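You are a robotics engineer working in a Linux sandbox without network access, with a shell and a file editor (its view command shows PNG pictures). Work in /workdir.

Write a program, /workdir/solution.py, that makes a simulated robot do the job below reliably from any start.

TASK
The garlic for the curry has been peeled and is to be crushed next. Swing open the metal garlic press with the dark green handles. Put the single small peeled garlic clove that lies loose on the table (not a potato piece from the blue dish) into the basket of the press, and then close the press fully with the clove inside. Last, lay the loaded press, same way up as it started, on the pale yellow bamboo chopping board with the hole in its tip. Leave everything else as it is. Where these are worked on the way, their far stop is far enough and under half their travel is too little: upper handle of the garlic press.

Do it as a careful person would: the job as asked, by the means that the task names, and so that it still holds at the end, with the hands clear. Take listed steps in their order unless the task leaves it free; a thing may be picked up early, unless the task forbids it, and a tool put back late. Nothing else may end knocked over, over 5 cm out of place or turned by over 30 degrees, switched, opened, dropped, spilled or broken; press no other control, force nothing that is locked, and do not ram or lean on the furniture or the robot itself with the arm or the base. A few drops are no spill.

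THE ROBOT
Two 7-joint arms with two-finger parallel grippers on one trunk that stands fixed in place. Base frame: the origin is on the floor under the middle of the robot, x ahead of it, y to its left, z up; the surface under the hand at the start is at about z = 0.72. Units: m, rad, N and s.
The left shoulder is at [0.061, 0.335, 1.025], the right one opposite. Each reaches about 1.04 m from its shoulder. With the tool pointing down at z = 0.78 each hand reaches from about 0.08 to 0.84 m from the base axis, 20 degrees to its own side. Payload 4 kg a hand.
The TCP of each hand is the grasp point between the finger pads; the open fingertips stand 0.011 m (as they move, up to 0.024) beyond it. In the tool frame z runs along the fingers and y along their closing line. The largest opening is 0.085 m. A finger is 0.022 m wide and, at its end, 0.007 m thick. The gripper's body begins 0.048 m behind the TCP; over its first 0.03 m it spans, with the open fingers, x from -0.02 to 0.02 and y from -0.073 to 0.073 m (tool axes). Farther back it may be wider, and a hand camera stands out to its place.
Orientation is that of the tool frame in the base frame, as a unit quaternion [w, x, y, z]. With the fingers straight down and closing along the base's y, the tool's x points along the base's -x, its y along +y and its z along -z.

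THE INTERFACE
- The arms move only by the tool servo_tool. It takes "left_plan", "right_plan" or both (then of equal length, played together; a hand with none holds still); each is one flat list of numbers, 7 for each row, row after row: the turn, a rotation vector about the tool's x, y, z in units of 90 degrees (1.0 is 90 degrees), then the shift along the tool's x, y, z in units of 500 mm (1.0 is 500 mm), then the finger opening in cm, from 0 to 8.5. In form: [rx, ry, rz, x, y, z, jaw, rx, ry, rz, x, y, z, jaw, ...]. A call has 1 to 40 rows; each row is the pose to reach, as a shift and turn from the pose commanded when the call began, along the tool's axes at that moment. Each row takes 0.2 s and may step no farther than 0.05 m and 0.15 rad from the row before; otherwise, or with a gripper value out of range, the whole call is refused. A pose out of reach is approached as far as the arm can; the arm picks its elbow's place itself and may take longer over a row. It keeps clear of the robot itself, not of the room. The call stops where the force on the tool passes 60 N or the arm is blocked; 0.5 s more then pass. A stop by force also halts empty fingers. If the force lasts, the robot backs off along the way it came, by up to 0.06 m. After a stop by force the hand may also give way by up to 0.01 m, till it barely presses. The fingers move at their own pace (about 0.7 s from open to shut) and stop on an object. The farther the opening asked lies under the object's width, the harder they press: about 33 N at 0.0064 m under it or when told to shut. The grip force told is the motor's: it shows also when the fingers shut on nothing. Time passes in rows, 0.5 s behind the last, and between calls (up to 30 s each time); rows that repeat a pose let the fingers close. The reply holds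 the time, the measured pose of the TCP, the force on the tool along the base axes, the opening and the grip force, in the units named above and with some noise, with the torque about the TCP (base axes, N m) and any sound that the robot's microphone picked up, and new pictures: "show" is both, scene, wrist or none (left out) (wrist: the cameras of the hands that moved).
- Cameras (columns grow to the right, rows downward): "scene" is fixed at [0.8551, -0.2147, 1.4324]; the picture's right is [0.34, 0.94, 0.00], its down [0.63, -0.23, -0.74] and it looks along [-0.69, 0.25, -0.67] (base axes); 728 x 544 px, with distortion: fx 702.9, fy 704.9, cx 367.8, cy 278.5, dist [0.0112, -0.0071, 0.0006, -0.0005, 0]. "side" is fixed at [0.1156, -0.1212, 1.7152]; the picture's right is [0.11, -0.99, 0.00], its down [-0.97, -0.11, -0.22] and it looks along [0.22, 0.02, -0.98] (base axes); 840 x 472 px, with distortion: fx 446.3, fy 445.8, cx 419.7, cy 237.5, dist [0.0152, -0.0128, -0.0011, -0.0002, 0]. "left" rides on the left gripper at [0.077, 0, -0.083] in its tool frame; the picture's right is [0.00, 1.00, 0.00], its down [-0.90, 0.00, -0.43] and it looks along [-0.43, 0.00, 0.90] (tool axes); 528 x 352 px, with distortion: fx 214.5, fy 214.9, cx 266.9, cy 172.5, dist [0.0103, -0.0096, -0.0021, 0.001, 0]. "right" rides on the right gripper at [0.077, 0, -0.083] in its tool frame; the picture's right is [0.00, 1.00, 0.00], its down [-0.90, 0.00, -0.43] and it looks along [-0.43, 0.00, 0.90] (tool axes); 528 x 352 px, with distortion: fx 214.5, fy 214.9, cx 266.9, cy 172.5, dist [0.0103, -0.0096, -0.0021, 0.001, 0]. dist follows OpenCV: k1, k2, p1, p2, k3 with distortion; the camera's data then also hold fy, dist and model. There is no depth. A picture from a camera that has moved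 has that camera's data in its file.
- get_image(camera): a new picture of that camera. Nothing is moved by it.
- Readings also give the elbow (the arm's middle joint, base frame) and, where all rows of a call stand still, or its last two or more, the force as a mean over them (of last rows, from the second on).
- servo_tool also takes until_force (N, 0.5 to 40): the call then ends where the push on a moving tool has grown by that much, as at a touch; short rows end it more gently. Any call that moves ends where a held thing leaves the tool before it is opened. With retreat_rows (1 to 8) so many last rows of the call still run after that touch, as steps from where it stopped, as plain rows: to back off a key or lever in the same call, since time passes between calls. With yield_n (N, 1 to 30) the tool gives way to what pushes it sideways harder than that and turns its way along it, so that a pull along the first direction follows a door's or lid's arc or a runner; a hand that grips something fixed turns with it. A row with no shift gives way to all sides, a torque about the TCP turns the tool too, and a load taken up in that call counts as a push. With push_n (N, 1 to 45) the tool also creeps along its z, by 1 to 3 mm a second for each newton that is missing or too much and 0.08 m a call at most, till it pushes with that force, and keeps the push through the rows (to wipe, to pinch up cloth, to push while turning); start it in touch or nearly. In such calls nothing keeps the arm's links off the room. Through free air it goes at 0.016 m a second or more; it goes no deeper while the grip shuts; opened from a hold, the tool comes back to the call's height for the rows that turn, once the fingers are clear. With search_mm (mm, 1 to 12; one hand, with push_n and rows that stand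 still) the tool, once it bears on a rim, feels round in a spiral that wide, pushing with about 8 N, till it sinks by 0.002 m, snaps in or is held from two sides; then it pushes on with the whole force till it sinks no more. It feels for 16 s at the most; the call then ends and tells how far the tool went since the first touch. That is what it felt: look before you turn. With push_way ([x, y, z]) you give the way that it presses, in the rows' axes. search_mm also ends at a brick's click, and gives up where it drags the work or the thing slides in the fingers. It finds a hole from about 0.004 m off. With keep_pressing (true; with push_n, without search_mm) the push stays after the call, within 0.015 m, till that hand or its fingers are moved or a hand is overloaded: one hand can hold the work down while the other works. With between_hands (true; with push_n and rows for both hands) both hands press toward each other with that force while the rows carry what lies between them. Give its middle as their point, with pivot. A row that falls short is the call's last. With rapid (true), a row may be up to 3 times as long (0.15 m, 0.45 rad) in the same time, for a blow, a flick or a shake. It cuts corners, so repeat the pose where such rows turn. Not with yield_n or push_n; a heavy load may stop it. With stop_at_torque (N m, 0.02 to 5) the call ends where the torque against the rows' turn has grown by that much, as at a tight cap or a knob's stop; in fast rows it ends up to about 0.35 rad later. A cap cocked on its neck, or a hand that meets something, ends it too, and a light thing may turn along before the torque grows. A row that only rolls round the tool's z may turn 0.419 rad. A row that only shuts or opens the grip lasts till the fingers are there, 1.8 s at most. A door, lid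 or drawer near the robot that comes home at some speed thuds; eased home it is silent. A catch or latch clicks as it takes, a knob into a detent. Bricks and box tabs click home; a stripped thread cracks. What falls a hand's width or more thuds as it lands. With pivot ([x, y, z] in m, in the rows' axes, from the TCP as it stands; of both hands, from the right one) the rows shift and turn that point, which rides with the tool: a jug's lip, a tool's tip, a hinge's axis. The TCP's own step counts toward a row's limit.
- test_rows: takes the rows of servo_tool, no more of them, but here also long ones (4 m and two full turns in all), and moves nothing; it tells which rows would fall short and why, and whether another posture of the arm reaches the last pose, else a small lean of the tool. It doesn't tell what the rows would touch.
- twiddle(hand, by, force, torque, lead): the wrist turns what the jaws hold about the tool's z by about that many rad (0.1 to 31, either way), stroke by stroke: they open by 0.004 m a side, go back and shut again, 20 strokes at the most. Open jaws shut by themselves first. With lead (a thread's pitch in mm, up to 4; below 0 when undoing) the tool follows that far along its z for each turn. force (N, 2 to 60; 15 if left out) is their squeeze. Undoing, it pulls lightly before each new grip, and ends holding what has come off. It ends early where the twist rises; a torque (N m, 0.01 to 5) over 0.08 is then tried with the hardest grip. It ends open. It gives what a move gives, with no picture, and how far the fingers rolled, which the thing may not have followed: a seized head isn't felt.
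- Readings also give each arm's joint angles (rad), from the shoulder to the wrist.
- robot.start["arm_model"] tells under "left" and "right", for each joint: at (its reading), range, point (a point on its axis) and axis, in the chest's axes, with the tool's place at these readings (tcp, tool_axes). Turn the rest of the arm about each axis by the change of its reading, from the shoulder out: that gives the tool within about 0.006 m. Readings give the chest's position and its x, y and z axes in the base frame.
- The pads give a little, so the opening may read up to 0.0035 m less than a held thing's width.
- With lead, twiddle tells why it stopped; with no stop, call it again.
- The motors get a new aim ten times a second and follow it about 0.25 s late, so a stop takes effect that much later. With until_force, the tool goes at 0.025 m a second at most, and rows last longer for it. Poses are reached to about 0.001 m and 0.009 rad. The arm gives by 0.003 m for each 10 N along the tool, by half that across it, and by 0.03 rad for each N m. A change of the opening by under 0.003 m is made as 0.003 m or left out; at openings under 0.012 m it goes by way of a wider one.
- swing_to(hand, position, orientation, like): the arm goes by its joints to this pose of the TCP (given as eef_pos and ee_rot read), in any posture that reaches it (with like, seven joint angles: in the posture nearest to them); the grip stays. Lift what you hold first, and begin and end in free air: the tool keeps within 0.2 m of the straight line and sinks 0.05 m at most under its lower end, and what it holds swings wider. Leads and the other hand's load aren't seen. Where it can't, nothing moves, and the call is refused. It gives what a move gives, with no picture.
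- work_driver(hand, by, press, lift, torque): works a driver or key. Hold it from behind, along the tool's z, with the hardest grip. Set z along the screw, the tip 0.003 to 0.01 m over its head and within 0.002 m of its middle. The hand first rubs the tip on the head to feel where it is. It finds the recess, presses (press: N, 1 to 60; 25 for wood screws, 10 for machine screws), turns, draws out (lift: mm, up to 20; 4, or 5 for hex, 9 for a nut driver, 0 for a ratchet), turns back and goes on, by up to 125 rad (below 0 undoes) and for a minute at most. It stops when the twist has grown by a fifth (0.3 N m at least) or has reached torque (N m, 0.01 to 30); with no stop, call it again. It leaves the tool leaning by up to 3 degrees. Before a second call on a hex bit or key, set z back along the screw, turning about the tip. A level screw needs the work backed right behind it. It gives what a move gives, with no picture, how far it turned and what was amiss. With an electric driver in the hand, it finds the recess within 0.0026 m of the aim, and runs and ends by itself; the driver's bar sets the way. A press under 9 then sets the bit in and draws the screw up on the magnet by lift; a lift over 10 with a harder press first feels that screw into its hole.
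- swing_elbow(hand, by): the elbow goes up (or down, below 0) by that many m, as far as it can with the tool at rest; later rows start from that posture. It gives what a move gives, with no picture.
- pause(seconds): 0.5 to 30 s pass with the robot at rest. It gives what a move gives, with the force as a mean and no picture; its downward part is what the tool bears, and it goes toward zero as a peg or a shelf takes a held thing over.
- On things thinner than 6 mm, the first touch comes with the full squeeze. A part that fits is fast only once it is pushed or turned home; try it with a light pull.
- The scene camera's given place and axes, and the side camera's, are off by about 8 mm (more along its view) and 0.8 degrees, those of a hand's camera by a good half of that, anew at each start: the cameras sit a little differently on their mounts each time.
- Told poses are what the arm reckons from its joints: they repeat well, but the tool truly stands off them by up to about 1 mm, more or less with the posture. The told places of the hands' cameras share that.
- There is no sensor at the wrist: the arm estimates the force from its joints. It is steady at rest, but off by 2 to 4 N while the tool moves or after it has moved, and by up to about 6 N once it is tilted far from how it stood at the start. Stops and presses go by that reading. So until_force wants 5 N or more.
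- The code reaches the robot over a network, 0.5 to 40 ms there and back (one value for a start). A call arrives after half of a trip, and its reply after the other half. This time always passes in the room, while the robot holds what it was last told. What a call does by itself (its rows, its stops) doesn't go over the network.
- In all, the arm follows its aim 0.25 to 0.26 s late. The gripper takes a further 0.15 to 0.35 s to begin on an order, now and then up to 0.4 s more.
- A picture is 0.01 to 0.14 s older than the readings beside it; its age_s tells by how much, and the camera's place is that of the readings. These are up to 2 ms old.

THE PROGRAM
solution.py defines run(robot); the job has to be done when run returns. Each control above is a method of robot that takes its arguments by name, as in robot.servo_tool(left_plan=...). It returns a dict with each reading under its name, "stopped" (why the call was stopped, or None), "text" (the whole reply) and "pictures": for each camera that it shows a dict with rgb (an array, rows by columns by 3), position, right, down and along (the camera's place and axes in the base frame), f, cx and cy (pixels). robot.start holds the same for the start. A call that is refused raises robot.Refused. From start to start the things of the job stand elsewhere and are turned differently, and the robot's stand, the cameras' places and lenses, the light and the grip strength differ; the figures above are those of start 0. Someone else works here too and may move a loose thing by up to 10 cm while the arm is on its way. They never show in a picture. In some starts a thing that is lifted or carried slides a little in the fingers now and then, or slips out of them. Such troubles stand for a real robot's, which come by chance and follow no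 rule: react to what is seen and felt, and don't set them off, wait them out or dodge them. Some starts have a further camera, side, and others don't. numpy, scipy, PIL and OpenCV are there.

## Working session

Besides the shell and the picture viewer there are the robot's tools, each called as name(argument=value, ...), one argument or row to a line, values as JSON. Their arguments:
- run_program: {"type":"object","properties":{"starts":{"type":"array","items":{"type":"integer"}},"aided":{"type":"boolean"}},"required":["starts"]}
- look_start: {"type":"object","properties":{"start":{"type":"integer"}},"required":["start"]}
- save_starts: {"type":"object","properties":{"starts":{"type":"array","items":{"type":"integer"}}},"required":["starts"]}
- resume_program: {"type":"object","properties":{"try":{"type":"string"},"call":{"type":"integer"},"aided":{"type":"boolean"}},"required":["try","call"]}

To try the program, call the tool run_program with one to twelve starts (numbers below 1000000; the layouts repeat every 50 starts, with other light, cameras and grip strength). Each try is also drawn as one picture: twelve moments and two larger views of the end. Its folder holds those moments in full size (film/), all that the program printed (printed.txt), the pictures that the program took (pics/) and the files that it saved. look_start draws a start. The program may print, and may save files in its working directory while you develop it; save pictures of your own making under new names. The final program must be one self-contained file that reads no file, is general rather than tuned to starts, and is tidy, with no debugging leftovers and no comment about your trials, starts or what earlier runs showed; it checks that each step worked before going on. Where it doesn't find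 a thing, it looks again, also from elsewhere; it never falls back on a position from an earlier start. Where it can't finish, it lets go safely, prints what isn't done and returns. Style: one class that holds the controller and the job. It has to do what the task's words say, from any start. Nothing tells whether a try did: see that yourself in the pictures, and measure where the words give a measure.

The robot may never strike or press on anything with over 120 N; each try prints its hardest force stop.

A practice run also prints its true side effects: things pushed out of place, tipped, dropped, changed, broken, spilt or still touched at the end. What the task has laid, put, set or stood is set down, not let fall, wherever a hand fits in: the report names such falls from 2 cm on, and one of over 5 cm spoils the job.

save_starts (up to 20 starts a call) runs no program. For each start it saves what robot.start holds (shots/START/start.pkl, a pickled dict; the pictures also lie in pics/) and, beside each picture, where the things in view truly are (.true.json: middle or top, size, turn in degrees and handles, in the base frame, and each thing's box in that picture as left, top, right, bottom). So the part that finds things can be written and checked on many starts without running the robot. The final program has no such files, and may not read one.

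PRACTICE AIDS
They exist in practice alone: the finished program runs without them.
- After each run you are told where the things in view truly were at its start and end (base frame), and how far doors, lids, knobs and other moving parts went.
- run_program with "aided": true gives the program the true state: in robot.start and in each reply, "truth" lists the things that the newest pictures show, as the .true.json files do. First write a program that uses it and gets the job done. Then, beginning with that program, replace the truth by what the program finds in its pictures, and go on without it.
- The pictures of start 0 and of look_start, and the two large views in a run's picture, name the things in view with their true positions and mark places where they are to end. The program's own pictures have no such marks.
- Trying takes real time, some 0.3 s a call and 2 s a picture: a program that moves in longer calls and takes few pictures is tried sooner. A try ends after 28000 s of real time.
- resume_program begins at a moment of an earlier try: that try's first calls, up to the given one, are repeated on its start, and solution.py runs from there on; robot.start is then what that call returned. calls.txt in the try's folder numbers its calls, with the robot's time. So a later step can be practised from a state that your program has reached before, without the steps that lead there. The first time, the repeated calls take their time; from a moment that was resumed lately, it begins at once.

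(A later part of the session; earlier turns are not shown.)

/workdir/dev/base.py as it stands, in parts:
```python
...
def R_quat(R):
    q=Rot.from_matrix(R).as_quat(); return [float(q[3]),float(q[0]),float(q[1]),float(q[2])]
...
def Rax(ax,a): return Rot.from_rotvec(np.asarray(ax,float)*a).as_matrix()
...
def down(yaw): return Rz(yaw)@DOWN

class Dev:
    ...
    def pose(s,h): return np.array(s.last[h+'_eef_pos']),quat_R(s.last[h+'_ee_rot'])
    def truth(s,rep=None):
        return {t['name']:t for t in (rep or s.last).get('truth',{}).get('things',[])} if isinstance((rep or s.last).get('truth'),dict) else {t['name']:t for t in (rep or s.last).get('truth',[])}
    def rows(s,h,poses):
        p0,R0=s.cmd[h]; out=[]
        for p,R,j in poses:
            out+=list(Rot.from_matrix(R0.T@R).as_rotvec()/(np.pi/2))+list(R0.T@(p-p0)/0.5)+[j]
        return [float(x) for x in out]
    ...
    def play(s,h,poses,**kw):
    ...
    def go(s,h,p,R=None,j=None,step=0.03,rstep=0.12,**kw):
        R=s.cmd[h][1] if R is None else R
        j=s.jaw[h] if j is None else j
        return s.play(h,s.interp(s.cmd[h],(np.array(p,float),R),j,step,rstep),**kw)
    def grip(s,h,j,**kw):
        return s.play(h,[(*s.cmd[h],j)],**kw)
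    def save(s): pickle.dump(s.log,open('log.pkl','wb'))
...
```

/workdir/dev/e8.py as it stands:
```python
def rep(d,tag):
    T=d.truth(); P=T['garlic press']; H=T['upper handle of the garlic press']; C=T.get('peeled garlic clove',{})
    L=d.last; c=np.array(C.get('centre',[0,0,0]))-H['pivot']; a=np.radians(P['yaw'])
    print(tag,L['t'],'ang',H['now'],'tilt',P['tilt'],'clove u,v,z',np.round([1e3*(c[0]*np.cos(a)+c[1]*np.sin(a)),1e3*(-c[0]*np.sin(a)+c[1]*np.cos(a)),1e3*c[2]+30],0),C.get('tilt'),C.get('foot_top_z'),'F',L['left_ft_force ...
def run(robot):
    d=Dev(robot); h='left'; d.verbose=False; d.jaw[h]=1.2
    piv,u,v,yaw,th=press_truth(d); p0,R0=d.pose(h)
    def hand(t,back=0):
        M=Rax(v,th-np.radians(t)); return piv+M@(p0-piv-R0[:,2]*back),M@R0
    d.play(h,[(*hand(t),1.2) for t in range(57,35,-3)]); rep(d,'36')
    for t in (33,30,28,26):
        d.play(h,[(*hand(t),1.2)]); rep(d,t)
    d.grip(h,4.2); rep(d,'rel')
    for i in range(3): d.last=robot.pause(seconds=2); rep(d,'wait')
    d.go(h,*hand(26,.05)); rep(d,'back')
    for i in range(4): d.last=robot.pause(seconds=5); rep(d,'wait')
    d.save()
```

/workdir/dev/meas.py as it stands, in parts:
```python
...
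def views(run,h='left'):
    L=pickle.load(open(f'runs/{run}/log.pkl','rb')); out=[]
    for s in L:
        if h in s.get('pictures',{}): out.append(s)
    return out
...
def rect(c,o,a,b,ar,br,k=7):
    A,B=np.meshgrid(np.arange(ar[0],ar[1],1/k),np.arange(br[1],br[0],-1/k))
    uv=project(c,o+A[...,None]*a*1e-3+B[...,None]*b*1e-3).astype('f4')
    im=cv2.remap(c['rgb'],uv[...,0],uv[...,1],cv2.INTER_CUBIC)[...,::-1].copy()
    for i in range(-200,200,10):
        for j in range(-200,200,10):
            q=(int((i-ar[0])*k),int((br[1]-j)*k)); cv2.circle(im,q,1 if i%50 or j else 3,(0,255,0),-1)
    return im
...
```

resume_program(
  try="010_start0",
  call=42,
  aided=true,
)

```text
start 0: the program ran to its end; ended at 118 s after 14 calls; force stops 0; side effects: none; picture: runs/011_start0/film.png
truly, at the start (base frame, m): upper handle of the garlic press middle [0.349, -0.057, 0.752], turned to -0.0 degrees (shut 0.0, open 125.0); peeled garlic clove middle [0.233, -0.169, 0.725], turned -69.0 degrees; basket of the garlic press top [0.414, -0.077, 0.726], turned 163.0 degrees; garlic press middle [0.359, -0.06, 0.738], turned 163.0 degrees; bamboo chopping board top [0.478, 0.189, 0.73], turned 90.0 degrees; rice cooker COOK key middle [0.584, -0.489, 0.86], slid to -0.0 (shut 0.0, open 0.002); rice cooker lid middle [0.425, -0.56, 0.901], turned to -0.0 degrees (shut 0.0, open 92.0); rice cooker OFF key middle [0.584, -0.514, 0.86], slid to -0.0 (shut 0.0, open 0.002); onion skin middle [0.53, 0.013, 0.751], turned 86.0 degrees; piece of carrot middle [0.399, -0.304, 0.737], turned -25.0 degrees; piece of carrot middle [0.403, -0.341, 0.738], turned 112.0 degrees; carrot peeling middle [0.54, 0.052, 0.746], turned 94.0 degrees; piece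 of potato middle [0.533, -0.295, 0.735], turned -87.0 degrees; carrot peeling middle [0.547, 0.061, 0.743], turned 91.0 degrees; blue dish middle [0.545, -0.325, 0.743], turned 90.0 degrees; piece of potato middle [0.516, -0.337, 0.734], turned -41.0 degrees
truly, at the end (base frame, m): upper handle of the garlic press middle [0.36, -0.003, 0.781], turned to 17.8 degrees (shut 0.0, open 125.0); peeled garlic clove middle [0.385, 0.048, 0.732], turned -94.0 degrees; basket of the garlic press top [0.382, 0.056, 0.726], turned -110.0 degrees; garlic press middle [0.362, 0.002, 0.738], turned -110.0 degrees; bamboo chopping board top [0.478, 0.189, 0.73], turned 90.0 degrees; block of curry roux middle [0.329, -0.171, 0.733], turned 90.0 degrees; block of curry roux middle [0.362, -0.171, 0.733], turned 90.0 degrees; roux tray middle [0.345, -0.19, 0.73], turned 90.0 degrees; block of curry roux middle [0.329, -0.209, 0.733], turned 90.0 degrees; block of curry roux middle [0.362, -0.209, 0.733], turned 90.0 degrees; onion skin middle [0.53, 0.013, 0.751], turned 86.0 degrees; small black dish middle [0.47, -0.185, 0.73], turned 90.0 degrees; onion end middle [0.529, -0.04, 0.726], turned 110.0 degrees; rice cooker lid middle [0.425, -0.56, 0.901], turned to -0.0 degrees (shut 0.0, open 92.0); carrot peeling middle [0.54, 0.052, 0.746], turned 94.0 degrees; onion skin middle [0.546, 0.032, 0.744], turned 90.0 degrees
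truly, parts that move: upper handle of the garlic press turns from 0 (shut) to 125 (open) degrees: -0 at the start, -0 to 125 on the way, 17.8 at the end; rice cooker COOK key slides from 0 (shut) to 2 (open) mm: -0 at the start, -0 to -0 on the way, -0 at the end; rice cooker lid turns from 0 (shut) to 92 (open) degrees: -0 at the start, -0 to -0 on the way, -0 at the end; rice cooker OFF key slides from 0 (shut) to 2 (open) mm: -0 at the start, -0 to -0 on the way, -0 at the end
36 83.7 ang 35.8 tilt 0 clove u,v,z [28.  1. 12.] 76 [0.721, 0.744] F [-1.0, 0.6, 0.5] 
33 84.4 ang 33.3 tilt 0 clove u,v,z [28.  1. 12.] 75 [0.721, 0.743] F [-1.1, 1.0, 0.7] 
30 85.1 ang 30.6 tilt 0 clove u,v,z [29.  1. 12.] 71 [0.722, 0.742] F [0.6, 1.2, 3.8] 
28 85.8 ang 28.9 tilt 0 clove u,v,z [28.  1. 12.] 66 [0.723, 0.741] F [-0.4, 0.5, 4.9] 
26 86.5 ang 27.3 tilt 0 clove u,v,z [29.  1. 12.] 61 [0.722, 0.742] F [-1.5, 2.2, 7.5] 
rel 88.0 ang 17.8 tilt 0 clove u,v,z [35.  6. 12.] 5 [0.725, 0.738] F [0.2, 0.2, -0.5] 
wait 90.5 ang 17.8 tilt 0 clove u,v,z [35.  6. 12.] 5 [0.725, 0.738] F [0.3, 0.2, -0.5] 
wait 93.0 ang 17.8 tilt 0 clove u,v,z [35.  6. 12.] 5 [0.725, 0.738] F [0.2, 0.2, -0.7] 
wait 95.5 ang 17.8 tilt 0 clove u,v,z [35.  6. 12.] 5 [0.725, 0.738] F [0.2, 0.1, -0.5] 
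back 96.4 ang 17.8 tilt 0 clove u,v,z [35.  6. 12.] 5 [0.725, 0.738] F [0.6, -0.4, -0.3] 
wait 101.9 ang 17.8 tilt 0 clove u,v,z [35.  6. 12.] 5 [0.725, 0.738] F [0.5, -0.3, -0.1] 
wait 107.4 ang 17.8 tilt 0 clove u,v,z [35.  6. 12.] 5 [0.725, 0.738] F [0.6, -0.2, -0.2] 
wait 112.9 ang 17.8 tilt 0 clove u,v,z [35.  6. 12.] 5 [0.725, 0.738] F [0.5, -0.3, -0.3] 
wait 118.4 ang 17.8 tilt 0 clove u,v,z [35.  6. 12.] 5 [0.725, 0.738] F [0.7, -0.3, -0.3]
```

```bash
cd /workdir; python3 - <<'E'
s=open('dev/e8.py').read()
i=s.index("    for t in (33,30,28,26)")
s=s[:i]+'''    for t in (28,20,17,14,11,8,5,2,0,-2):
        d.play(h,[(*hand(t),1.2)]); rep(d,t)
        for i in range(3):
            d.last=robot.pause(seconds=2)
            if i==2 or d.truth()['peeled garlic clove']['centre'][2]<0: rep(d,'   wait%d'%i)
            if d.truth()['peeled garlic clove']['centre'][2]<0: return d.save()
    d.save()
'''
open('dev/e9.py','w').write(s)
E
cat dev/base.py dev/e9.py > solution.py
```

```text
(no output)
```

resume_program(
  try="010_start0",
  call=42,
  aided=true,
)

```text
start 0: the program ran to its end; ended at 166 s after 41 calls; force stops 0; side effects: garlic press lever is still touched; picture: runs/012_start0/film.png
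truly, at the start (base frame, m): upper handle of the garlic press middle [0.349, -0.057, 0.752], turned to -0.0 degrees (shut 0.0, open 125.0); peeled garlic clove middle [0.233, -0.169, 0.725], turned -69.0 degrees; basket of the garlic press top [0.414, -0.077, 0.726], turned 163.0 degrees; garlic press middle [0.359, -0.06, 0.738], turned 163.0 degrees; bamboo chopping board top [0.478, 0.189, 0.73], turned 90.0 degrees; rice cooker COOK key middle [0.584, -0.489, 0.86], slid to -0.0 (shut 0.0, open 0.002); rice cooker lid middle [0.425, -0.56, 0.901], turned to -0.0 degrees (shut 0.0, open 92.0); rice cooker OFF key middle [0.584, -0.514, 0.86], slid to -0.0 (shut 0.0, open 0.002); onion skin middle [0.53, 0.013, 0.751], turned 86.0 degrees; piece of carrot middle [0.399, -0.304, 0.737], turned -25.0 degrees; piece of carrot middle [0.403, -0.341, 0.738], turned 112.0 degrees; carrot peeling middle [0.54, 0.052, 0.746], turned 94.0 degrees; piece of potato middle [0.533, -0.295, 0.735], turned -87.0 degrees; carrot peeling middle [0.547, 0.061, 0.743], turned 91.0 degrees; blue dish middle [0.545, -0.325, 0.743], turned 90.0 degrees; piece of potato middle [0.516, -0.337, 0.734], turned -41.0 degrees
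truly, at the end (base frame, m): upper handle of the garlic press middle [0.359, -0.008, 0.768], turned to 9.8 degrees (shut 0.0, open 125.0); peeled garlic clove middle [0.377, 0.042, 0.73], turned -33.0 degrees; basket of the garlic press top [0.382, 0.054, 0.726], turned -110.0 degrees; garlic press middle [0.362, 0.0, 0.738], turned -110.0 degrees; bamboo chopping board top [0.478, 0.189, 0.73], turned 90.0 degrees; block of curry roux middle [0.329, -0.171, 0.733], turned 90.0 degrees; block of curry roux middle [0.362, -0.171, 0.733], turned 90.0 degrees; roux tray middle [0.345, -0.19, 0.73], turned 90.0 degrees; block of curry roux middle [0.329, -0.209, 0.733], turned 90.0 degrees; block of curry roux middle [0.362, -0.209, 0.733], turned 90.0 degrees; small black dish middle [0.47, -0.185, 0.73], turned 90.0 degrees; onion end middle [0.529, -0.04, 0.726], turned 110.0 degrees; onion skin middle [0.53, 0.013, 0.751], turned 86.0 degrees; onion skin middle [0.546, 0.032, 0.744], turned 90.0 degrees; carrot peeling middle [0.54, 0.052, 0.746], turned 94.0 degrees; folded paper box middle [0.564, 0.0, 0.74], turned 79.0 degrees
truly, parts that move: upper handle of the garlic press turns from 0 (shut) to 125 (open) degrees: -0 at the start, -0 to 59.4 on the way, 9.8 at the end; rice cooker COOK key slides from 0 (shut) to 2 (open) mm: -0 at the start, -0 to -0 on the way, -0 at the end; rice cooker lid turns from 0 (shut) to 92 (open) degrees: -0 at the start, -0 to -0 on the way, -0 at the end; rice cooker OFF key slides from 0 (shut) to 2 (open) mm: -0 at the start, -0 to -0 on the way, -0 at the end
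36 83.7 ang 35.8 tilt 0 clove u,v,z [28.  1. 12.] 76 [0.721, 0.744] F [-1.0, 0.6, 0.5] 
28 84.4 ang 30.2 tilt 0 clove u,v,z [28.  1. 12.] 72 [0.722, 0.742] F [-1.4, 2.5, 8.5] 
   wait2 91.9 ang 29.7 tilt 0 clove u,v,z [28.  3. 12.] 61 [0.723, 0.742] F [-1.1, 2.0, 6.9] 
20 92.6 ang 23.9 tilt 0 clove u,v,z [27.  1. 11.] 59 [0.72, 0.742] F [0.3, 3.1, 17.2] 
   wait2 100.1 ang 20.4 tilt 0 clove u,v,z [34. -0. 12.] 3 [0.725, 0.738] F [2.2, -2.7, 2.5] 
17 100.8 ang 17.5 tilt 0 clove u,v,z [34.  1. 11.] 7 [0.724, 0.739] F [-0.1, 2.1, 0.7] 
   wait2 108.3 ang 17.2 tilt 0 clove u,v,z [35.  0. 11.] 5 [0.725, 0.738] F [0.4, 2.4, 0.7] 
14 109.0 ang 15.7 tilt 0 clove u,v,z [34. -0. 11.] 5 [0.724, 0.738] F [0.5, 3.8, 6.5] 
   wait2 116.5 ang 15.3 tilt 0 clove u,v,z [36.  0. 11.] 3 [0.725, 0.737] F [-0.2, 2.9, 4.4] 
11 117.2 ang 14.3 tilt 0 clove u,v,z [36.  0. 11.] 3 [0.724, 0.737] F [0.3, 3.3, 11.2] 
   wait2 124.7 ang 13.4 tilt 0 clove u,v,z [39.  1. 11.] 2 [0.725, 0.737] F [0.6, 1.2, 7.7] 
8 125.4 ang 12.4 tilt 0 clove u,v,z [39.  1. 11.] 4 [0.724, 0.737] F [-0.9, 3.9, 16.2] 
   wait2 132.9 ang 12.0 tilt 0 clove u,v,z [41.  1. 10.] 3 [0.724, 0.737] F [-0.2, 2.2, 14.9] 
5 133.6 ang 11.4 tilt 0 clove u,v,z [41.  1. 10.] 4 [0.724, 0.737] F [-0.3, 4.0, 21.6] 
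   wait2 141.1 ang 10.9 tilt 0 clove u,v,z [41.  0. 10.] 7 [0.723, 0.737] F [-0.2, 3.4, 20.0] 
2 141.8 ang 10.6 tilt 0 clove u,v,z [41.  0. 10.] 6 [0.723, 0.737] F [-0.9, 4.5, 25.1] 
   wait2 149.3 ang 10.9 tilt 0 clove u,v,z [41.  0. 10.] 4 [0.724, 0.737] F [-0.9, 4.0, 25.5] 
0 150.1 ang 10.8 tilt 0 clove u,v,z [42. -1. 10.] 4 [0.724, 0.737] F [-3.0, 1.3, 23.0] 
   wait2 157.6 ang 10.6 tilt 0 clove u,v,z [42. -1. 10.] 3 [0.724, 0.736] F [-1.4, -1.1, 19.9] 
-2 158.3 ang 9.7 tilt 0 clove u,v,z [42. -1. 10.] 4 [0.723, 0.736] F [-1.9, 1.5, 25.3] 
   wait2 165.8 ang 9.8 tilt 0 clove u,v,z [42. -1. 10.] 6 [0.723, 0.737] F [-3.2, 0.4, 27.6]
```

```bash
cd /workdir; sed -n '43,90p' runs/012_start0/calls.txt | tr '\n' ';'; python3 - <<'E'
s=open('dev/e8.py').read()
i=s.index("    d.play(h,[(*hand(t),1.2) for t in range(57")
s=s[:i]+'''    rep(d,'begin')
    d.grip(h,4.2); rep(d,'rel')
    for i in range(8): d.last=robot.pause(seconds=.5); rep(d,'wait')
    d.go(h,p0-R0[:,2]*.05); rep(d,'back')
    for i in range(3): d.last=robot.pause(seconds=3); rep(d,'wait')
    d.save()
'''
open('dev/e10.py','w').write(s)
E
cat dev/base.py dev/e10.py > solution.py
```

```text
43 83.7 s servo_tool;44 84.4 s servo_tool;45 86.9 s pause;46 89.4 s pause;47 91.9 s pause;48 92.6 s servo_tool;49 95.1 s pause;50 97.6 s pause;51 100.1 s pause;52 100.8 s servo_tool;53 103.3 s pause;54 105.8 s pause;55 108.3 s pause;56 109.0 s servo_tool;57 111.5 s pause;58 114.0 s pause;59 116.5 s pause;60 117.2 s servo_tool;61 119.7 s pause;62 122.2 s pause;63 124.7 s pause;64 125.4 s servo_tool;65 127.9 s pause;66 130.4 s pause;67 132.9 s pause;68 133.6 s servo_tool;69 136.1 s pause;70 138.6 s pause;71 141.1 s pause;72 141.8 s servo_tool;73 144.3 s pause;74 146.8 s pause;75 149.3 s pause;76 150.1 s servo_tool;77 152.6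 s pause;78 155.1 s pause;79 157.6 s pause;80 158.3 s servo_tool;81 160.8 s pause;82 163.3 s pause;83 165.8 s pause;
```

resume_program(
  try="012_start0",
  call=83,
  aided=true,
)

```text
start 0: the program ran to its end; ended at 188 s after 13 calls; force stops 0; side effects: none; picture: runs/013_start0/film.png
truly, at the start (base frame, m): upper handle of the garlic press middle [0.349, -0.057, 0.752], turned to -0.0 degrees (shut 0.0, open 125.0); peeled garlic clove middle [0.233, -0.169, 0.725], turned -69.0 degrees; basket of the garlic press top [0.414, -0.077, 0.726], turned 163.0 degrees; garlic press middle [0.359, -0.06, 0.738], turned 163.0 degrees; bamboo chopping board top [0.478, 0.189, 0.73], turned 90.0 degrees; rice cooker COOK key middle [0.584, -0.489, 0.86], slid to -0.0 (shut 0.0, open 0.002); rice cooker lid middle [0.425, -0.56, 0.901], turned to -0.0 degrees (shut 0.0, open 92.0); rice cooker OFF key middle [0.584, -0.514, 0.86], slid to -0.0 (shut 0.0, open 0.002); onion skin middle [0.53, 0.013, 0.751], turned 86.0 degrees; piece of carrot middle [0.399, -0.304, 0.737], turned -25.0 degrees; piece of carrot middle [0.403, -0.341, 0.738], turned 112.0 degrees; carrot peeling middle [0.54, 0.052, 0.746], turned 94.0 degrees; piece of potato middle [0.533, -0.295, 0.735], turned -87.0 degrees; carrot peeling middle [0.547, 0.061, 0.743], turned 91.0 degrees; blue dish middle [0.545, -0.325, 0.743], turned 90.0 degrees; piece of potato middle [0.516, -0.337, 0.734], turned -41.0 degrees
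truly, at the end (base frame, m): upper handle of the garlic press middle [0.359, -0.015, 0.752], turned to -0.0 degrees (shut 0.0, open 125.0); peeled garlic clove middle [-12.579, 79.194, -99.995], turned -34.0 degrees; basket of the garlic press top [0.383, 0.049, 0.726], turned -111.0 degrees; garlic press middle [0.363, -0.005, 0.738], turned -111.0 degrees; bamboo chopping board top [0.478, 0.189, 0.73], turned 90.0 degrees; block of curry roux middle [0.329, -0.171, 0.733], turned 90.0 degrees; block of curry roux middle [0.362, -0.171, 0.733], turned 90.0 degrees; roux tray middle [0.345, -0.19, 0.73], turned 90.0 degrees; block of curry roux middle [0.329, -0.209, 0.733], turned 90.0 degrees; block of curry roux middle [0.362, -0.209, 0.733], turned 90.0 degrees; small black dish middle [0.47, -0.185, 0.73], turned 90.0 degrees; onion end middle [0.529, -0.04, 0.726], turned 110.0 degrees; onion skin middle [0.53, 0.013, 0.751], turned 86.0 degrees; piece of carrot middle [0.363, -0.295, 0.738], turned 109.0 degrees; piece of carrot middle [0.399, -0.304, 0.737], turned -25.0 degrees; rice cooker lid middle [0.425, -0.56, 0.901], turned to -0.0 degrees (shut 0.0, open 92.0)
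truly, parts that move: upper handle of the garlic press turns from 0 (shut) to 125 (open) degrees: -0 at the start, -0 to 59.4 on the way, -0 at the end; rice cooker COOK key slides from 0 (shut) to 2 (open) mm: -0 at the start, -0 to -0 on the way, -0 at the end; rice cooker lid turns from 0 (shut) to 92 (open) degrees: -0 at the start, -0 to -0 on the way, -0 at the end; rice cooker OFF key slides from 0 (shut) to 2 (open) mm: -0 at the start, -0 to -0 on the way, -0 at the end
begin 165.8 ang 9.8 tilt 0 clove u,v,z [42. -1. 10.] 6 [0.723, 0.737] F [-3.2, 0.4, 27.6] 
rel 168.5 ang 13.5 tilt 0 clove u,v,z [40.  1. 11.] 6 [0.724, 0.738] F [-1.4, -0.4, 0.4] ["left hand out of reach, approached as far as the arm can: row 1 (row 1: the arm can't take that pose from this posture; short by 0.0 m and 0.052 rad)"]
wait 169.5 ang -0.0 tilt 0 clove u,v,z [ -69215.  -40464. -100715.] 6 [-100.002, -99.988] F [-1.5, -0.4, 0.3] 
wait 170.5 ang -0.0 tilt 0 clove u,v,z [ -69215.  -40464. -100715.] 6 [-100.002, -99.988] F [-1.4, -0.3, 0.2] 
wait 171.5 ang -0.0 tilt 0 clove u,v,z [ -69215.  -40464. -100715.] 6 [-100.002, -99.988] F [-1.4, -0.4, 0.2] 
wait 172.5 ang -0.0 tilt 0 clove u,v,z [ -69215.  -40464. -100715.] 6 [-100.002, -99.988] F [-1.5, -0.4, 0.2] 
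wait 173.5 ang -0.0 tilt 0 clove u,v,z [ -69215.  -40464. -100715.] 6 [-100.002, -99.988] F [-1.5, -0.4, 0.3] 
wait 174.5 ang -0.0 tilt 0 clove u,v,z [ -69215.  -40464. -100715.] 6 [-100.002, -99.988] F [-1.5, -0.4, 0.2] 
wait 175.5 ang -0.0 tilt 0 clove u,v,z [ -69215.  -40464. -100715.] 6 [-100.002, -99.988] F [-1.5, -0.3, 0.3] 
wait 176.5 ang -0.0 tilt 0 clove u,v,z [ -69215.  -40464. -100715.] 6 [-100.002, -99.988] F [-1.5, -0.4, 0.3] 
back 177.4 ang -0.0 tilt 0 clove u,v,z [ -69215.  -40464. -100715.] 6 [-100.002, -99.988] F [0.3, -1.2, 1.2] 
wait 180.9 ang -0.0 tilt 0 clove u,v,z [ -69215.  -40464. -100715.] 6 [-100.002, -99.988] F [0.3, -1.3, 1.0] 
wait 184.4 ang -0.0 tilt 0 clove u,v,z [ -69215.  -40464. -100715.] 6 [-100.002, -99.988] F [0.3, -1.2, 1.1] 
wait 187.9 ang -0.0 tilt 0 clove u,v,z [ -69215.  -40464. -100715.] 6 [-100.002, -99.988] F [0.2, -1.3, 1.0]
```

```bash
cd /workdir; sed -i 's/range(8): d.last/range(3): d.last/; s/for i in range(3): d.last=robot.pause(seconds=3)/for i in range(1): d.last=robot.pause(seconds=6)/' dev/e10.py; cat dev/base.py dev/e10.py > solution.py
```

```text
(no output)
```

resume_program(
  try="012_start0",
  call=55,
  aided=true,
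)

```text
start 0: the program ran to its end; ended at 120 s after 6 calls; force stops 0; side effects: none; picture: runs/014_start0/film.png
truly, at the start (base frame, m): upper handle of the garlic press middle [0.349, -0.057, 0.752], turned to -0.0 degrees (shut 0.0, open 125.0); peeled garlic clove middle [0.233, -0.169, 0.725], turned -69.0 degrees; basket of the garlic press top [0.414, -0.077, 0.726], turned 163.0 degrees; garlic press middle [0.359, -0.06, 0.738], turned 163.0 degrees; bamboo chopping board top [0.478, 0.189, 0.73], turned 90.0 degrees; rice cooker COOK key middle [0.584, -0.489, 0.86], slid to -0.0 (shut 0.0, open 0.002); rice cooker lid middle [0.425, -0.56, 0.901], turned to -0.0 degrees (shut 0.0, open 92.0); rice cooker OFF key middle [0.584, -0.514, 0.86], slid to -0.0 (shut 0.0, open 0.002); onion skin middle [0.53, 0.013, 0.751], turned 86.0 degrees; piece of carrot middle [0.399, -0.304, 0.737], turned -25.0 degrees; piece of carrot middle [0.403, -0.341, 0.738], turned 112.0 degrees; carrot peeling middle [0.54, 0.052, 0.746], turned 94.0 degrees; piece of potato middle [0.533, -0.295, 0.735], turned -87.0 degrees; carrot peeling middle [0.547, 0.061, 0.743], turned 91.0 degrees; blue dish middle [0.545, -0.325, 0.743], turned 90.0 degrees; piece of potato middle [0.516, -0.337, 0.734], turned -41.0 degrees
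truly, at the end (base frame, m): upper handle of the garlic press middle [0.358, -0.006, 0.752], turned to -0.0 degrees (shut 0.0, open 125.0); peeled garlic clove middle [-12.581, 79.194, -99.994], turned -92.0 degrees; basket of the garlic press top [0.381, 0.059, 0.726], turned -110.0 degrees; garlic press middle [0.361, 0.004, 0.738], turned -110.0 degrees; bamboo chopping board top [0.478, 0.189, 0.73], turned 90.0 degrees; block of curry roux middle [0.329, -0.171, 0.733], turned 90.0 degrees; block of curry roux middle [0.362, -0.171, 0.733], turned 90.0 degrees; roux tray middle [0.345, -0.19, 0.73], turned 90.0 degrees; block of curry roux middle [0.329, -0.209, 0.733], turned 90.0 degrees; block of curry roux middle [0.362, -0.209, 0.733], turned 90.0 degrees; small black dish middle [0.47, -0.185, 0.73], turned 90.0 degrees; onion skin middle [0.53, 0.013, 0.751], turned 86.0 degrees; onion end middle [0.529, -0.04, 0.726], turned 110.0 degrees; rice cooker lid middle [0.425, -0.56, 0.901], turned to -0.0 degrees (shut 0.0, open 92.0); onion skin middle [0.546, 0.032, 0.744], turned 90.0 degrees; carrot peeling middle [0.54, 0.052, 0.746], turned 94.0 degrees
truly, parts that move: upper handle of the garlic press turns from 0 (shut) to 125 (open) degrees: -0 at the start, -0 to 59.4 on the way, -0 at the end; rice cooker COOK key slides from 0 (shut) to 2 (open) mm: -0 at the start, -0 to -0 on the way, -0 at the end; rice cooker lid turns from 0 (shut) to 92 (open) degrees: -0 at the start, -0 to -0 on the way, -0 at the end; rice cooker OFF key slides from 0 (shut) to 2 (open) mm: -0 at the start, -0 to -0 on the way, -0 at the end
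begin 108.3 ang 17.2 tilt 0 clove u,v,z [35.  0. 11.] 5 [0.725, 0.738] F [0.4, 2.4, 0.7] 
rel 109.4 ang 17.5 tilt 0 clove u,v,z [35.  1. 12.] 5 [0.725, 0.738] F [0.4, 0.1, -0.5] 
wait 110.4 ang -0.0 tilt 0 clove u,v,z [ -69902.  -39246. -100714.] 5 [-100.001, -99.988] F [0.4, 0.2, -0.5] 
wait 111.4 ang -0.0 tilt 0 clove u,v,z [ -69902.  -39246. -100714.] 5 [-100.001, -99.988] F [0.4, 0.1, -0.6] 
wait 112.4 ang -0.0 tilt 0 clove u,v,z [ -69902.  -39246. -100714.] 5 [-100.001, -99.988] F [0.4, 0.3, -0.5] 
back 113.3 ang -0.0 tilt 0 clove u,v,z [ -69902.  -39246. -100714.] 5 [-100.001, -99.988] F [-2.9, -0.8, -0.1] 
wait 119.8 ang -0.0 tilt 0 clove u,v,z [ -69902.  -39246. -100714.] 5 [-100.001, -99.988] F [-2.5, -0.6, -0.3]
```

resume_program(
  try="012_start0",
  call=63,
  aided=true,
)

```text
start 0: the program ran to its end; ended at 137 s after 6 calls; force stops 0; side effects: none; picture: runs/015_start0/film.png
truly, at the start (base frame, m): upper handle of the garlic press middle [0.349, -0.057, 0.752], turned to -0.0 degrees (shut 0.0, open 125.0); peeled garlic clove middle [0.233, -0.169, 0.725], turned -69.0 degrees; basket of the garlic press top [0.414, -0.077, 0.726], turned 163.0 degrees; garlic press middle [0.359, -0.06, 0.738], turned 163.0 degrees; bamboo chopping board top [0.478, 0.189, 0.73], turned 90.0 degrees; rice cooker COOK key middle [0.584, -0.489, 0.86], slid to -0.0 (shut 0.0, open 0.002); rice cooker lid middle [0.425, -0.56, 0.901], turned to -0.0 degrees (shut 0.0, open 92.0); rice cooker OFF key middle [0.584, -0.514, 0.86], slid to -0.0 (shut 0.0, open 0.002); onion skin middle [0.53, 0.013, 0.751], turned 86.0 degrees; piece of carrot middle [0.399, -0.304, 0.737], turned -25.0 degrees; piece of carrot middle [0.403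, -0.341, 0.738], turned 112.0 degrees; carrot peeling middle [0.54, 0.052, 0.746], turned 94.0 degrees; piece of potato middle [0.533, -0.295, 0.735], turned -87.0 degrees; carrot peeling middle [0.547, 0.061, 0.743], turned 91.0 degrees; blue dish middle [0.545, -0.325, 0.743], turned 90.0 degrees; piece of potato middle [0.516, -0.337, 0.734], turned -41.0 degrees
truly, at the end (base frame, m): upper handle of the garlic press middle [0.358, -0.008, 0.752], turned to -0.0 degrees (shut 0.0, open 125.0); basket of the garlic press top [0.381, 0.056, 0.726], turned -110.0 degrees; garlic press middle [0.361, 0.001, 0.738], turned -110.0 degrees; bamboo chopping board top [0.478, 0.189, 0.73], turned 90.0 degrees; block of curry roux middle [0.329, -0.171, 0.733], turned 90.0 degrees; block of curry roux middle [0.362, -0.171, 0.733], turned 90.0 degrees; roux tray middle [0.345, -0.19, 0.73], turned 90.0 degrees; block of curry roux middle [0.329, -0.209, 0.733], turned 90.0 degrees; block of curry roux middle [0.362, -0.209, 0.733], turned 90.0 degrees; small black dish middle [0.47, -0.185, 0.73], turned 90.0 degrees; onion skin middle [0.53, 0.013, 0.751], turned 86.0 degrees; onion end middle [0.529, -0.04, 0.726], turned 110.0 degrees; rice cooker lid middle [0.425, -0.56, 0.901], turned to -0.0 degrees (shut 0.0, open 92.0); piece of carrot middle [0.363, -0.295, 0.738], turned 109.0 degrees; onion skin middle [0.546, 0.032, 0.744], turned 90.0 degrees; carrot peeling middle [0.54, 0.052, 0.746], turned 94.0 degrees
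truly, parts that move: upper handle of the garlic press turns from 0 (shut) to 125 (open) degrees: -0 at the start, -0 to 17.2 on the way, -0 at the end; rice cooker COOK key slides from 0 (shut) to 2 (open) mm: -0 at the start, -0 to -0 on the way, -0 at the end; rice cooker lid turns from 0 (shut) to 92 (open) degrees: -0 at the start, -0 to -0 on the way, -0 at the end; rice cooker OFF key slides from 0 (shut) to 2 (open) mm: -0 at the start, -0 to -0 on the way, -0 at the end
begin 124.7 ang 13.4 tilt 0 clove u,v,z [ 212. -339. -720.] None None F [0.6, 1.2, 7.7] 
rel 126.8 ang 14.8 tilt 0 clove u,v,z [ 211. -339. -720.] None None F [0.1, 0.7, -1.8] 
wait 127.8 ang -0.0 tilt 0 clove u,v,z [ 211. -339. -720.] None None F [0.2, 0.7, -1.8] 
wait 128.8 ang -0.0 tilt 0 clove u,v,z [ 211. -339. -720.] None None F [0.3, 0.8, -1.7] 
wait 129.8 ang -0.0 tilt 0 clove u,v,z [ 211. -339. -720.] None None F [0.3, 0.7, -1.8] 
back 130.9 ang -0.0 tilt 0 clove u,v,z [ 211. -339. -720.] None None F [-0.5, -0.2, 1.2] 
wait 137.4 ang -0.0 tilt 0 clove u,v,z [ 211. -339. -720.] None None F [-0.9, 0.1, 1.2]
```

resume_program(
  try="012_start0",
  call=47,
  aided=true,
)

```text
start 0: the program ran to its end; ended at 104 s after 6 calls; force stops 0; side effects: none; picture: runs/016_start0/film.png
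truly, at the start (base frame, m): upper handle of the garlic press middle [0.349, -0.057, 0.752], turned to -0.0 degrees (shut 0.0, open 125.0); peeled garlic clove middle [0.233, -0.169, 0.725], turned -69.0 degrees; basket of the garlic press top [0.414, -0.077, 0.726], turned 163.0 degrees; garlic press middle [0.359, -0.06, 0.738], turned 163.0 degrees; bamboo chopping board top [0.478, 0.189, 0.73], turned 90.0 degrees; rice cooker COOK key middle [0.584, -0.489, 0.86], slid to -0.0 (shut 0.0, open 0.002); rice cooker lid middle [0.425, -0.56, 0.901], turned to -0.0 degrees (shut 0.0, open 92.0); rice cooker OFF key middle [0.584, -0.514, 0.86], slid to -0.0 (shut 0.0, open 0.002); onion skin middle [0.53, 0.013, 0.751], turned 86.0 degrees; piece of carrot middle [0.399, -0.304, 0.737], turned -25.0 degrees; piece of carrot middle [0.403, -0.341, 0.738], turned 112.0 degrees; carrot peeling middle [0.54, 0.052, 0.746], turned 94.0 degrees; piece of potato middle [0.533, -0.295, 0.735], turned -87.0 degrees; carrot peeling middle [0.547, 0.061, 0.743], turned 91.0 degrees; blue dish middle [0.545, -0.325, 0.743], turned 90.0 degrees; piece of potato middle [0.516, -0.337, 0.734], turned -41.0 degrees
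truly, at the end (base frame, m): upper handle of the garlic press middle [0.363, 0.006, 0.802], turned to 31.7 degrees (shut 0.0, open 125.0); peeled garlic clove middle [0.384, 0.055, 0.733], turned -102.0 degrees; basket of the garlic press top [0.382, 0.055, 0.726], turned -110.0 degrees; garlic press middle [0.362, 0.001, 0.738], turned -110.0 degrees; bamboo chopping board top [0.478, 0.189, 0.73], turned 90.0 degrees; block of curry roux middle [0.362, -0.171, 0.733], turned 90.0 degrees; block of curry roux middle [0.329, -0.171, 0.733], turned 90.0 degrees; roux tray middle [0.345, -0.19, 0.73], turned 90.0 degrees; block of curry roux middle [0.362, -0.209, 0.733], turned 90.0 degrees; block of curry roux middle [0.329, -0.209, 0.733], turned 90.0 degrees; onion skin middle [0.53, 0.013, 0.751], turned 86.0 degrees; onion end middle [0.529, -0.04, 0.726], turned 110.0 degrees; small black dish middle [0.47, -0.185, 0.73], turned 90.0 degrees; rice cooker lid middle [0.425, -0.56, 0.901], turned to -0.0 degrees (shut 0.0, open 92.0); carrot peeling middle [0.54, 0.052, 0.746], turned 94.0 degrees; onion skin middle [0.546, 0.032, 0.744], turned 90.0 degrees
truly, parts that move: upper handle of the garlic press turns from 0 (shut) to 125 (open) degrees: -0 at the start, -0 to 59.4 on the way, 31.7 at the end; rice cooker COOK key slides from 0 (shut) to 2 (open) mm: -0 at the start, -0 to -0 on the way, -0 at the end; rice cooker lid turns from 0 (shut) to 92 (open) degrees: -0 at the start, -0 to -0 on the way, -0 at the end; rice cooker OFF key slides from 0 (shut) to 2 (open) mm: -0 at the start, -0 to -0 on the way, -0 at the end
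begin 91.9 ang 29.7 tilt 0 clove u,v,z [28.  3. 12.] 61 [0.723, 0.742] F [-1.1, 2.0, 6.9] 
rel 94.0 ang 31.7 tilt 0 clove u,v,z [28.  3. 13.] 62 [0.724, 0.742] F [-0.5, 1.9, 0.5] 
wait 95.0 ang 31.7 tilt 0 clove u,v,z [28.  3. 13.] 62 [0.724, 0.742] F [-0.5, 1.8, 0.3] 
wait 96.0 ang 31.7 tilt 0 clove u,v,z [28.  3. 13.] 62 [0.724, 0.742] F [-0.6, 1.8, 0.4] 
wait 97.0 ang 31.7 tilt 0 clove u,v,z [28.  3. 13.] 62 [0.724, 0.742] F [-0.6, 1.8, 0.5] 
back 97.9 ang 31.7 tilt 0 clove u,v,z [28.  3. 13.] 62 [0.724, 0.742] F [-3.2, 2.2, -0.3] 
wait 104.4 ang 31.7 tilt 0 clove u,v,z [28.  3. 13.] 62 [0.724, 0.742] F [-3.2, 2.1, -0.4]
```

resume_program(
  try="012_start0",
  call=51,
  aided=true,
)

```text
start 0: the program ran to its end; ended at 112 s after 6 calls; force stops 0; side effects: none; picture: runs/017_start0/film.png
truly, at the start (base frame, m): upper handle of the garlic press middle [0.349, -0.057, 0.752], turned to -0.0 degrees (shut 0.0, open 125.0); peeled garlic clove middle [0.233, -0.169, 0.725], turned -69.0 degrees; basket of the garlic press top [0.414, -0.077, 0.726], turned 163.0 degrees; garlic press middle [0.359, -0.06, 0.738], turned 163.0 degrees; bamboo chopping board top [0.478, 0.189, 0.73], turned 90.0 degrees; rice cooker COOK key middle [0.584, -0.489, 0.86], slid to -0.0 (shut 0.0, open 0.002); rice cooker lid middle [0.425, -0.56, 0.901], turned to -0.0 degrees (shut 0.0, open 92.0); rice cooker OFF key middle [0.584, -0.514, 0.86], slid to -0.0 (shut 0.0, open 0.002); onion skin middle [0.53, 0.013, 0.751], turned 86.0 degrees; piece of carrot middle [0.399, -0.304, 0.737], turned -25.0 degrees; piece of carrot middle [0.403, -0.341, 0.738], turned 112.0 degrees; carrot peeling middle [0.54, 0.052, 0.746], turned 94.0 degrees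; piece of potato middle [0.533, -0.295, 0.735], turned -87.0 degrees; carrot peeling middle [0.547, 0.061, 0.743], turned 91.0 degrees; blue dish middle [0.545, -0.325, 0.743], turned 90.0 degrees; piece of potato middle [0.516, -0.337, 0.734], turned -41.0 degrees
truly, at the end (base frame, m): upper handle of the garlic press middle [0.358, -0.006, 0.752], turned to -0.0 degrees (shut 0.0, open 125.0); basket of the garlic press top [0.382, 0.058, 0.726], turned -110.0 degrees; garlic press middle [0.362, 0.004, 0.738], turned -110.0 degrees; bamboo chopping board top [0.478, 0.189, 0.73], turned 90.0 degrees; block of curry roux middle [0.329, -0.171, 0.733], turned 90.0 degrees; block of curry roux middle [0.362, -0.171, 0.733], turned 90.0 degrees; roux tray middle [0.345, -0.19, 0.73], turned 90.0 degrees; block of curry roux middle [0.329, -0.209, 0.733], turned 90.0 degrees; block of curry roux middle [0.362, -0.209, 0.733], turned 90.0 degrees; small black dish middle [0.47, -0.185, 0.73], turned 90.0 degrees; onion skin middle [0.53, 0.013, 0.751], turned 86.0 degrees; onion end middle [0.529, -0.04, 0.726], turned 110.0 degrees; rice cooker lid middle [0.425, -0.56, 0.901], turned to -0.0 degrees (shut 0.0, open 92.0); onion skin middle [0.546, 0.032, 0.744], turned 90.0 degrees; carrot peeling middle [0.54, 0.052, 0.746], turned 94.0 degrees; folded paper box middle [0.564, 0.0, 0.74], turned 79.0 degrees
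truly, parts that move: upper handle of the garlic press turns from 0 (shut) to 125 (open) degrees: -0 at the start, -0 to 29.7 on the way, -0 at the end; rice cooker COOK key slides from 0 (shut) to 2 (open) mm: -0 at the start, -0 to -0 on the way, -0 at the end; rice cooker lid turns from 0 (shut) to 92 (open) degrees: -0 at the start, -0 to -0 on the way, -0 at the end; rice cooker OFF key slides from 0 (shut) to 2 (open) mm: -0 at the start, -0 to -0 on the way, -0 at the end
begin 100.1 ang 20.4 tilt 0 clove u,v,z [ 214. -338. -720.] None None F [2.2, -2.7, 2.5] 
rel 101.2 ang 18.0 tilt 0 clove u,v,z [ 214. -338. -720.] None None F [2.1, -0.4, -0.1] 
wait 102.2 ang -0.0 tilt 0 clove u,v,z [ 214. -338. -720.] None None F [2.1, -0.4, 0.0] 
wait 103.2 ang -0.0 tilt 0 clove u,v,z [ 214. -338. -720.] None None F [2.1, -0.4, -0.2] 
wait 104.2 ang -0.0 tilt 0 clove u,v,z [ 214. -338. -720.] None None F [2.1, -0.4, 0.0] 
back 105.1 ang -0.0 tilt 0 clove u,v,z [ 214. -338. -720.] None None F [0.1, 0.2, -0.1] 
wait 111.6 ang -0.0 tilt 0 clove u,v,z [ 214. -338. -720.] None None F [0.1, 0.1, -0.8]
```

```bash
cd /workdir; cat > dev/e11.py <<'E'
def run(robot):
    d=Dev(robot); d.verbose=False
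    d.go('left',[0.45,0.15,1.0],j=2.2)
    R=Rax([1,0,0],np.radians(70))@down(np.radians(-90))
    d.last=robot.swing_to(hand='right',position=[0.43,-0.12,1.04],orientation=R_quat(R)); d.cmd['right']=d.pose('right')
    d.grip('right',8.5,show='wrist')
    R=Rax([1,0,0],np.radians(90))@down(np.radians(-90))
    d.go('right',[0.43,-0.12,1.10],R,show='wrist')
    d.go('left',[0.45,0.15,1.0],down(np.pi/2),j=4.2); d.grip('right',8.5,show='wrist')
    d.save()
E
cat dev/base.py dev/e11.py > solution.py
```

```text
(no output)
```

run_program(
  starts=[0],
)

```text
start 0: the program ran to its end; ended at 11 s after 6 calls; force stops 0; side effects: none; picture: runs/018_start0/film.png
truly, at the start (base frame, m): upper handle of the garlic press middle [0.349, -0.057, 0.752], turned to -0.0 degrees (shut 0.0, open 125.0); peeled garlic clove middle [0.233, -0.169, 0.725], turned -69.0 degrees; basket of the garlic press top [0.414, -0.077, 0.726], turned 163.0 degrees; garlic press middle [0.359, -0.06, 0.738], turned 163.0 degrees; bamboo chopping board top [0.478, 0.189, 0.73], turned 90.0 degrees; rice cooker COOK key middle [0.584, -0.489, 0.86], slid to -0.0 (shut 0.0, open 0.002); rice cooker lid middle [0.425, -0.56, 0.901], turned to -0.0 degrees (shut 0.0, open 92.0); rice cooker OFF key middle [0.584, -0.514, 0.86], slid to -0.0 (shut 0.0, open 0.002); onion skin middle [0.53, 0.013, 0.751], turned 86.0 degrees; piece of carrot middle [0.399, -0.304, 0.737], turned -25.0 degrees; piece of carrot middle [0.403, -0.341, 0.738], turned 112.0 degrees; carrot peeling middle [0.54, 0.052, 0.746], turned 94.0 degrees; piece of potato middle [0.533, -0.295, 0.735], turned -87.0 degrees; carrot peeling middle [0.547, 0.061, 0.743], turned 91.0 degrees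; blue dish middle [0.545, -0.325, 0.743], turned 90.0 degrees; piece of potato middle [0.516, -0.337, 0.734], turned -41.0 degrees
truly, at the end (base frame, m): upper handle of the garlic press middle [0.349, -0.057, 0.752], turned to -0.0 degrees (shut 0.0, open 125.0); peeled garlic clove middle [0.233, -0.169, 0.725], turned -69.0 degrees; basket of the garlic press top [0.414, -0.077, 0.726], turned 163.0 degrees; garlic press middle [0.359, -0.06, 0.738], turned 163.0 degrees; bamboo chopping board top [0.478, 0.189, 0.73], turned 90.0 degrees; bamboo chopping board middle [0.468, 0.199, 0.725], turned 116.0 degrees; carrot peeling middle [0.54, 0.052, 0.746], turned 94.0 degrees; carrot peeling middle [0.547, 0.061, 0.743], turned 91.0 degrees; peeled onion middle [0.31, 0.206, 0.749], turned 130.0 degrees; onion skin middle [0.53, 0.013, 0.751], turned 86.0 degrees; onion skin middle [0.546, 0.032, 0.744], turned 90.0 degrees; outer onion layer middle [0.577, 0.043, 0.751], turned 90.0 degrees; onion skin middle [0.595, 0.046, 0.737], turned 90.0 degrees; folded paper box middle [0.564, 0.0, 0.74], turned 79.0 degrees; onion end middle [0.529, -0.04, 0.726], turned 110.0 degrees; onion end middle [0.581, -0.051, 0.732], turned -70.0 degrees
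truly, parts that move: upper handle of the garlic press turns from 0 (shut) to 125 (open) degrees: -0 at the start, -0 to -0 on the way, -0 at the end; rice cooker COOK key slides from 0 (shut) to 2 (open) mm: -0 at the start, -0 to -0 on the way, -0 at the end; rice cooker lid turns from 0 (shut) to 92 (open) degrees: -0 at the start, -0 to -0 on the way, -0 at the end; rice cooker OFF key slides from 0 (shut) to 2 (open) mm: -0 at the start, -0 to -0 on the way, -0 at the end
```

```bash
cd /workdir; cat > /tmp/a.py <<'E'
import sys; sys.path.insert(0,'dev')
from meas import *
import glob
run=sorted(glob.glob('runs/*'))[-1].split('/')[-1]
vs=views(run,'right'); ims=[]
for s in vs[-2:]:
    c=s['pictures']['right']; o=np.array(s['left_eef_pos'])
    ims.append(rect(c,o,np.array([-1.,0,0]),np.array([0,0,1.]),(-130,130),(-30,230),k=2.5))
cv2.imwrite('/tmp/t.png',np.hstack(ims))
E
python3 /tmp/a.py
```

```text
(no output)
```

View /tmp/t.png

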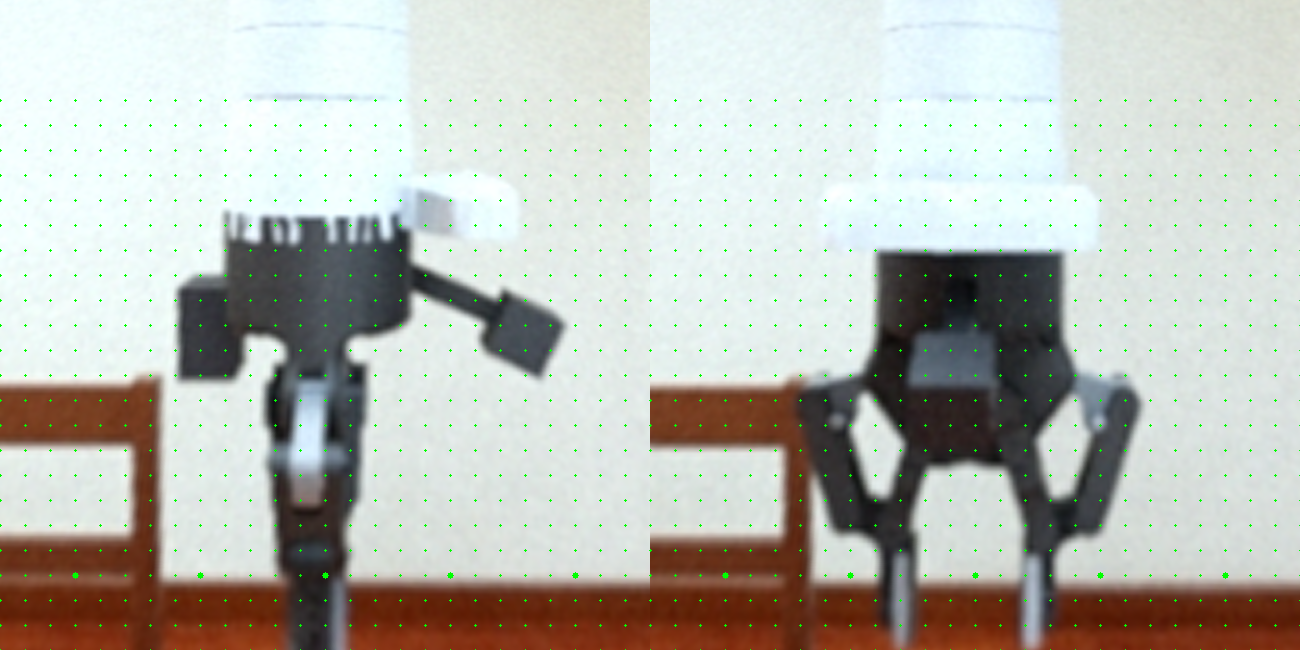

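```bash
cd /workdir; cat > dev/e12.py <<'E'
def run(robot):
    d=Dev(robot); d.verbose=False; h='left'
    d.go('right',[0.33,-0.52,1.12])
    Y=np.radians(250)
    d.play(h,[(np.array([.447,.104,1.05])+(np.array([.35,0,.9])-[.447,.104,1.05])*k/32,down(Y*k/32),4.2) for k in range(1,33)])
    print(d.last['left_joint angles'],d.last['left_elbow'])
    first=True
    for el in (0,1):
      if el:
        d.last=robot.swing_elbow(hand=h,by=.15); d.cmd[h]=d.pose(h); print(d.last['left_joint angles'],d.last['left_elbow'],d.last['stopped'],d.last['t'])
      for cx,cy in ((.27,-.06),(.27,.04),(.33,-.07),(.33,.04),(.40,-.07),(.40,.04),(.47,-.07),(.47,.04),(.52,-.05),(.52,.04)):
        out=[]
        for yd in (230,240,250,260,270,280):
            yaw=np.radians(yd); u=np.array([np.cos(yaw),np.sin(yaw),0]); v=np.cross(Z,u); piv=np.array([cx,cy,.75])-u*.086
            def hand(th,back=0):
                R=Rax(v,np.radians(50))@down(yaw); p=u*.14+Z*0.003-R[:,2]*(0.015+back)
                M=Rax(v,-np.radians(th)); return piv+M@p,M@R,4.2
            P=[(piv+u*.14+Z*.1,down(yaw),4.2),hand(0,.04),hand(0)]+[hand(t) for t in range(15,126,22)]+[hand(125,.05),hand(125)]+[hand(t) for t in (100,75,50,25,0)]
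            r=robot.test_rows(left_plan=d.rows(h,P))
            if first: print({k:v for k,v in r.items() if k!='truth'}); first=False
            t=r['text']; import re
            out.append('%d:%s'%(yd,'ok' if 'short' not in t or 'no row' in t.lower() else re.sub(r'[a-z ]{12,}','.',t)[:60]))
        print(cx,cy,out)
E
cat dev/base.py dev/e12.py > solution.py
```

```text
(no output)
```

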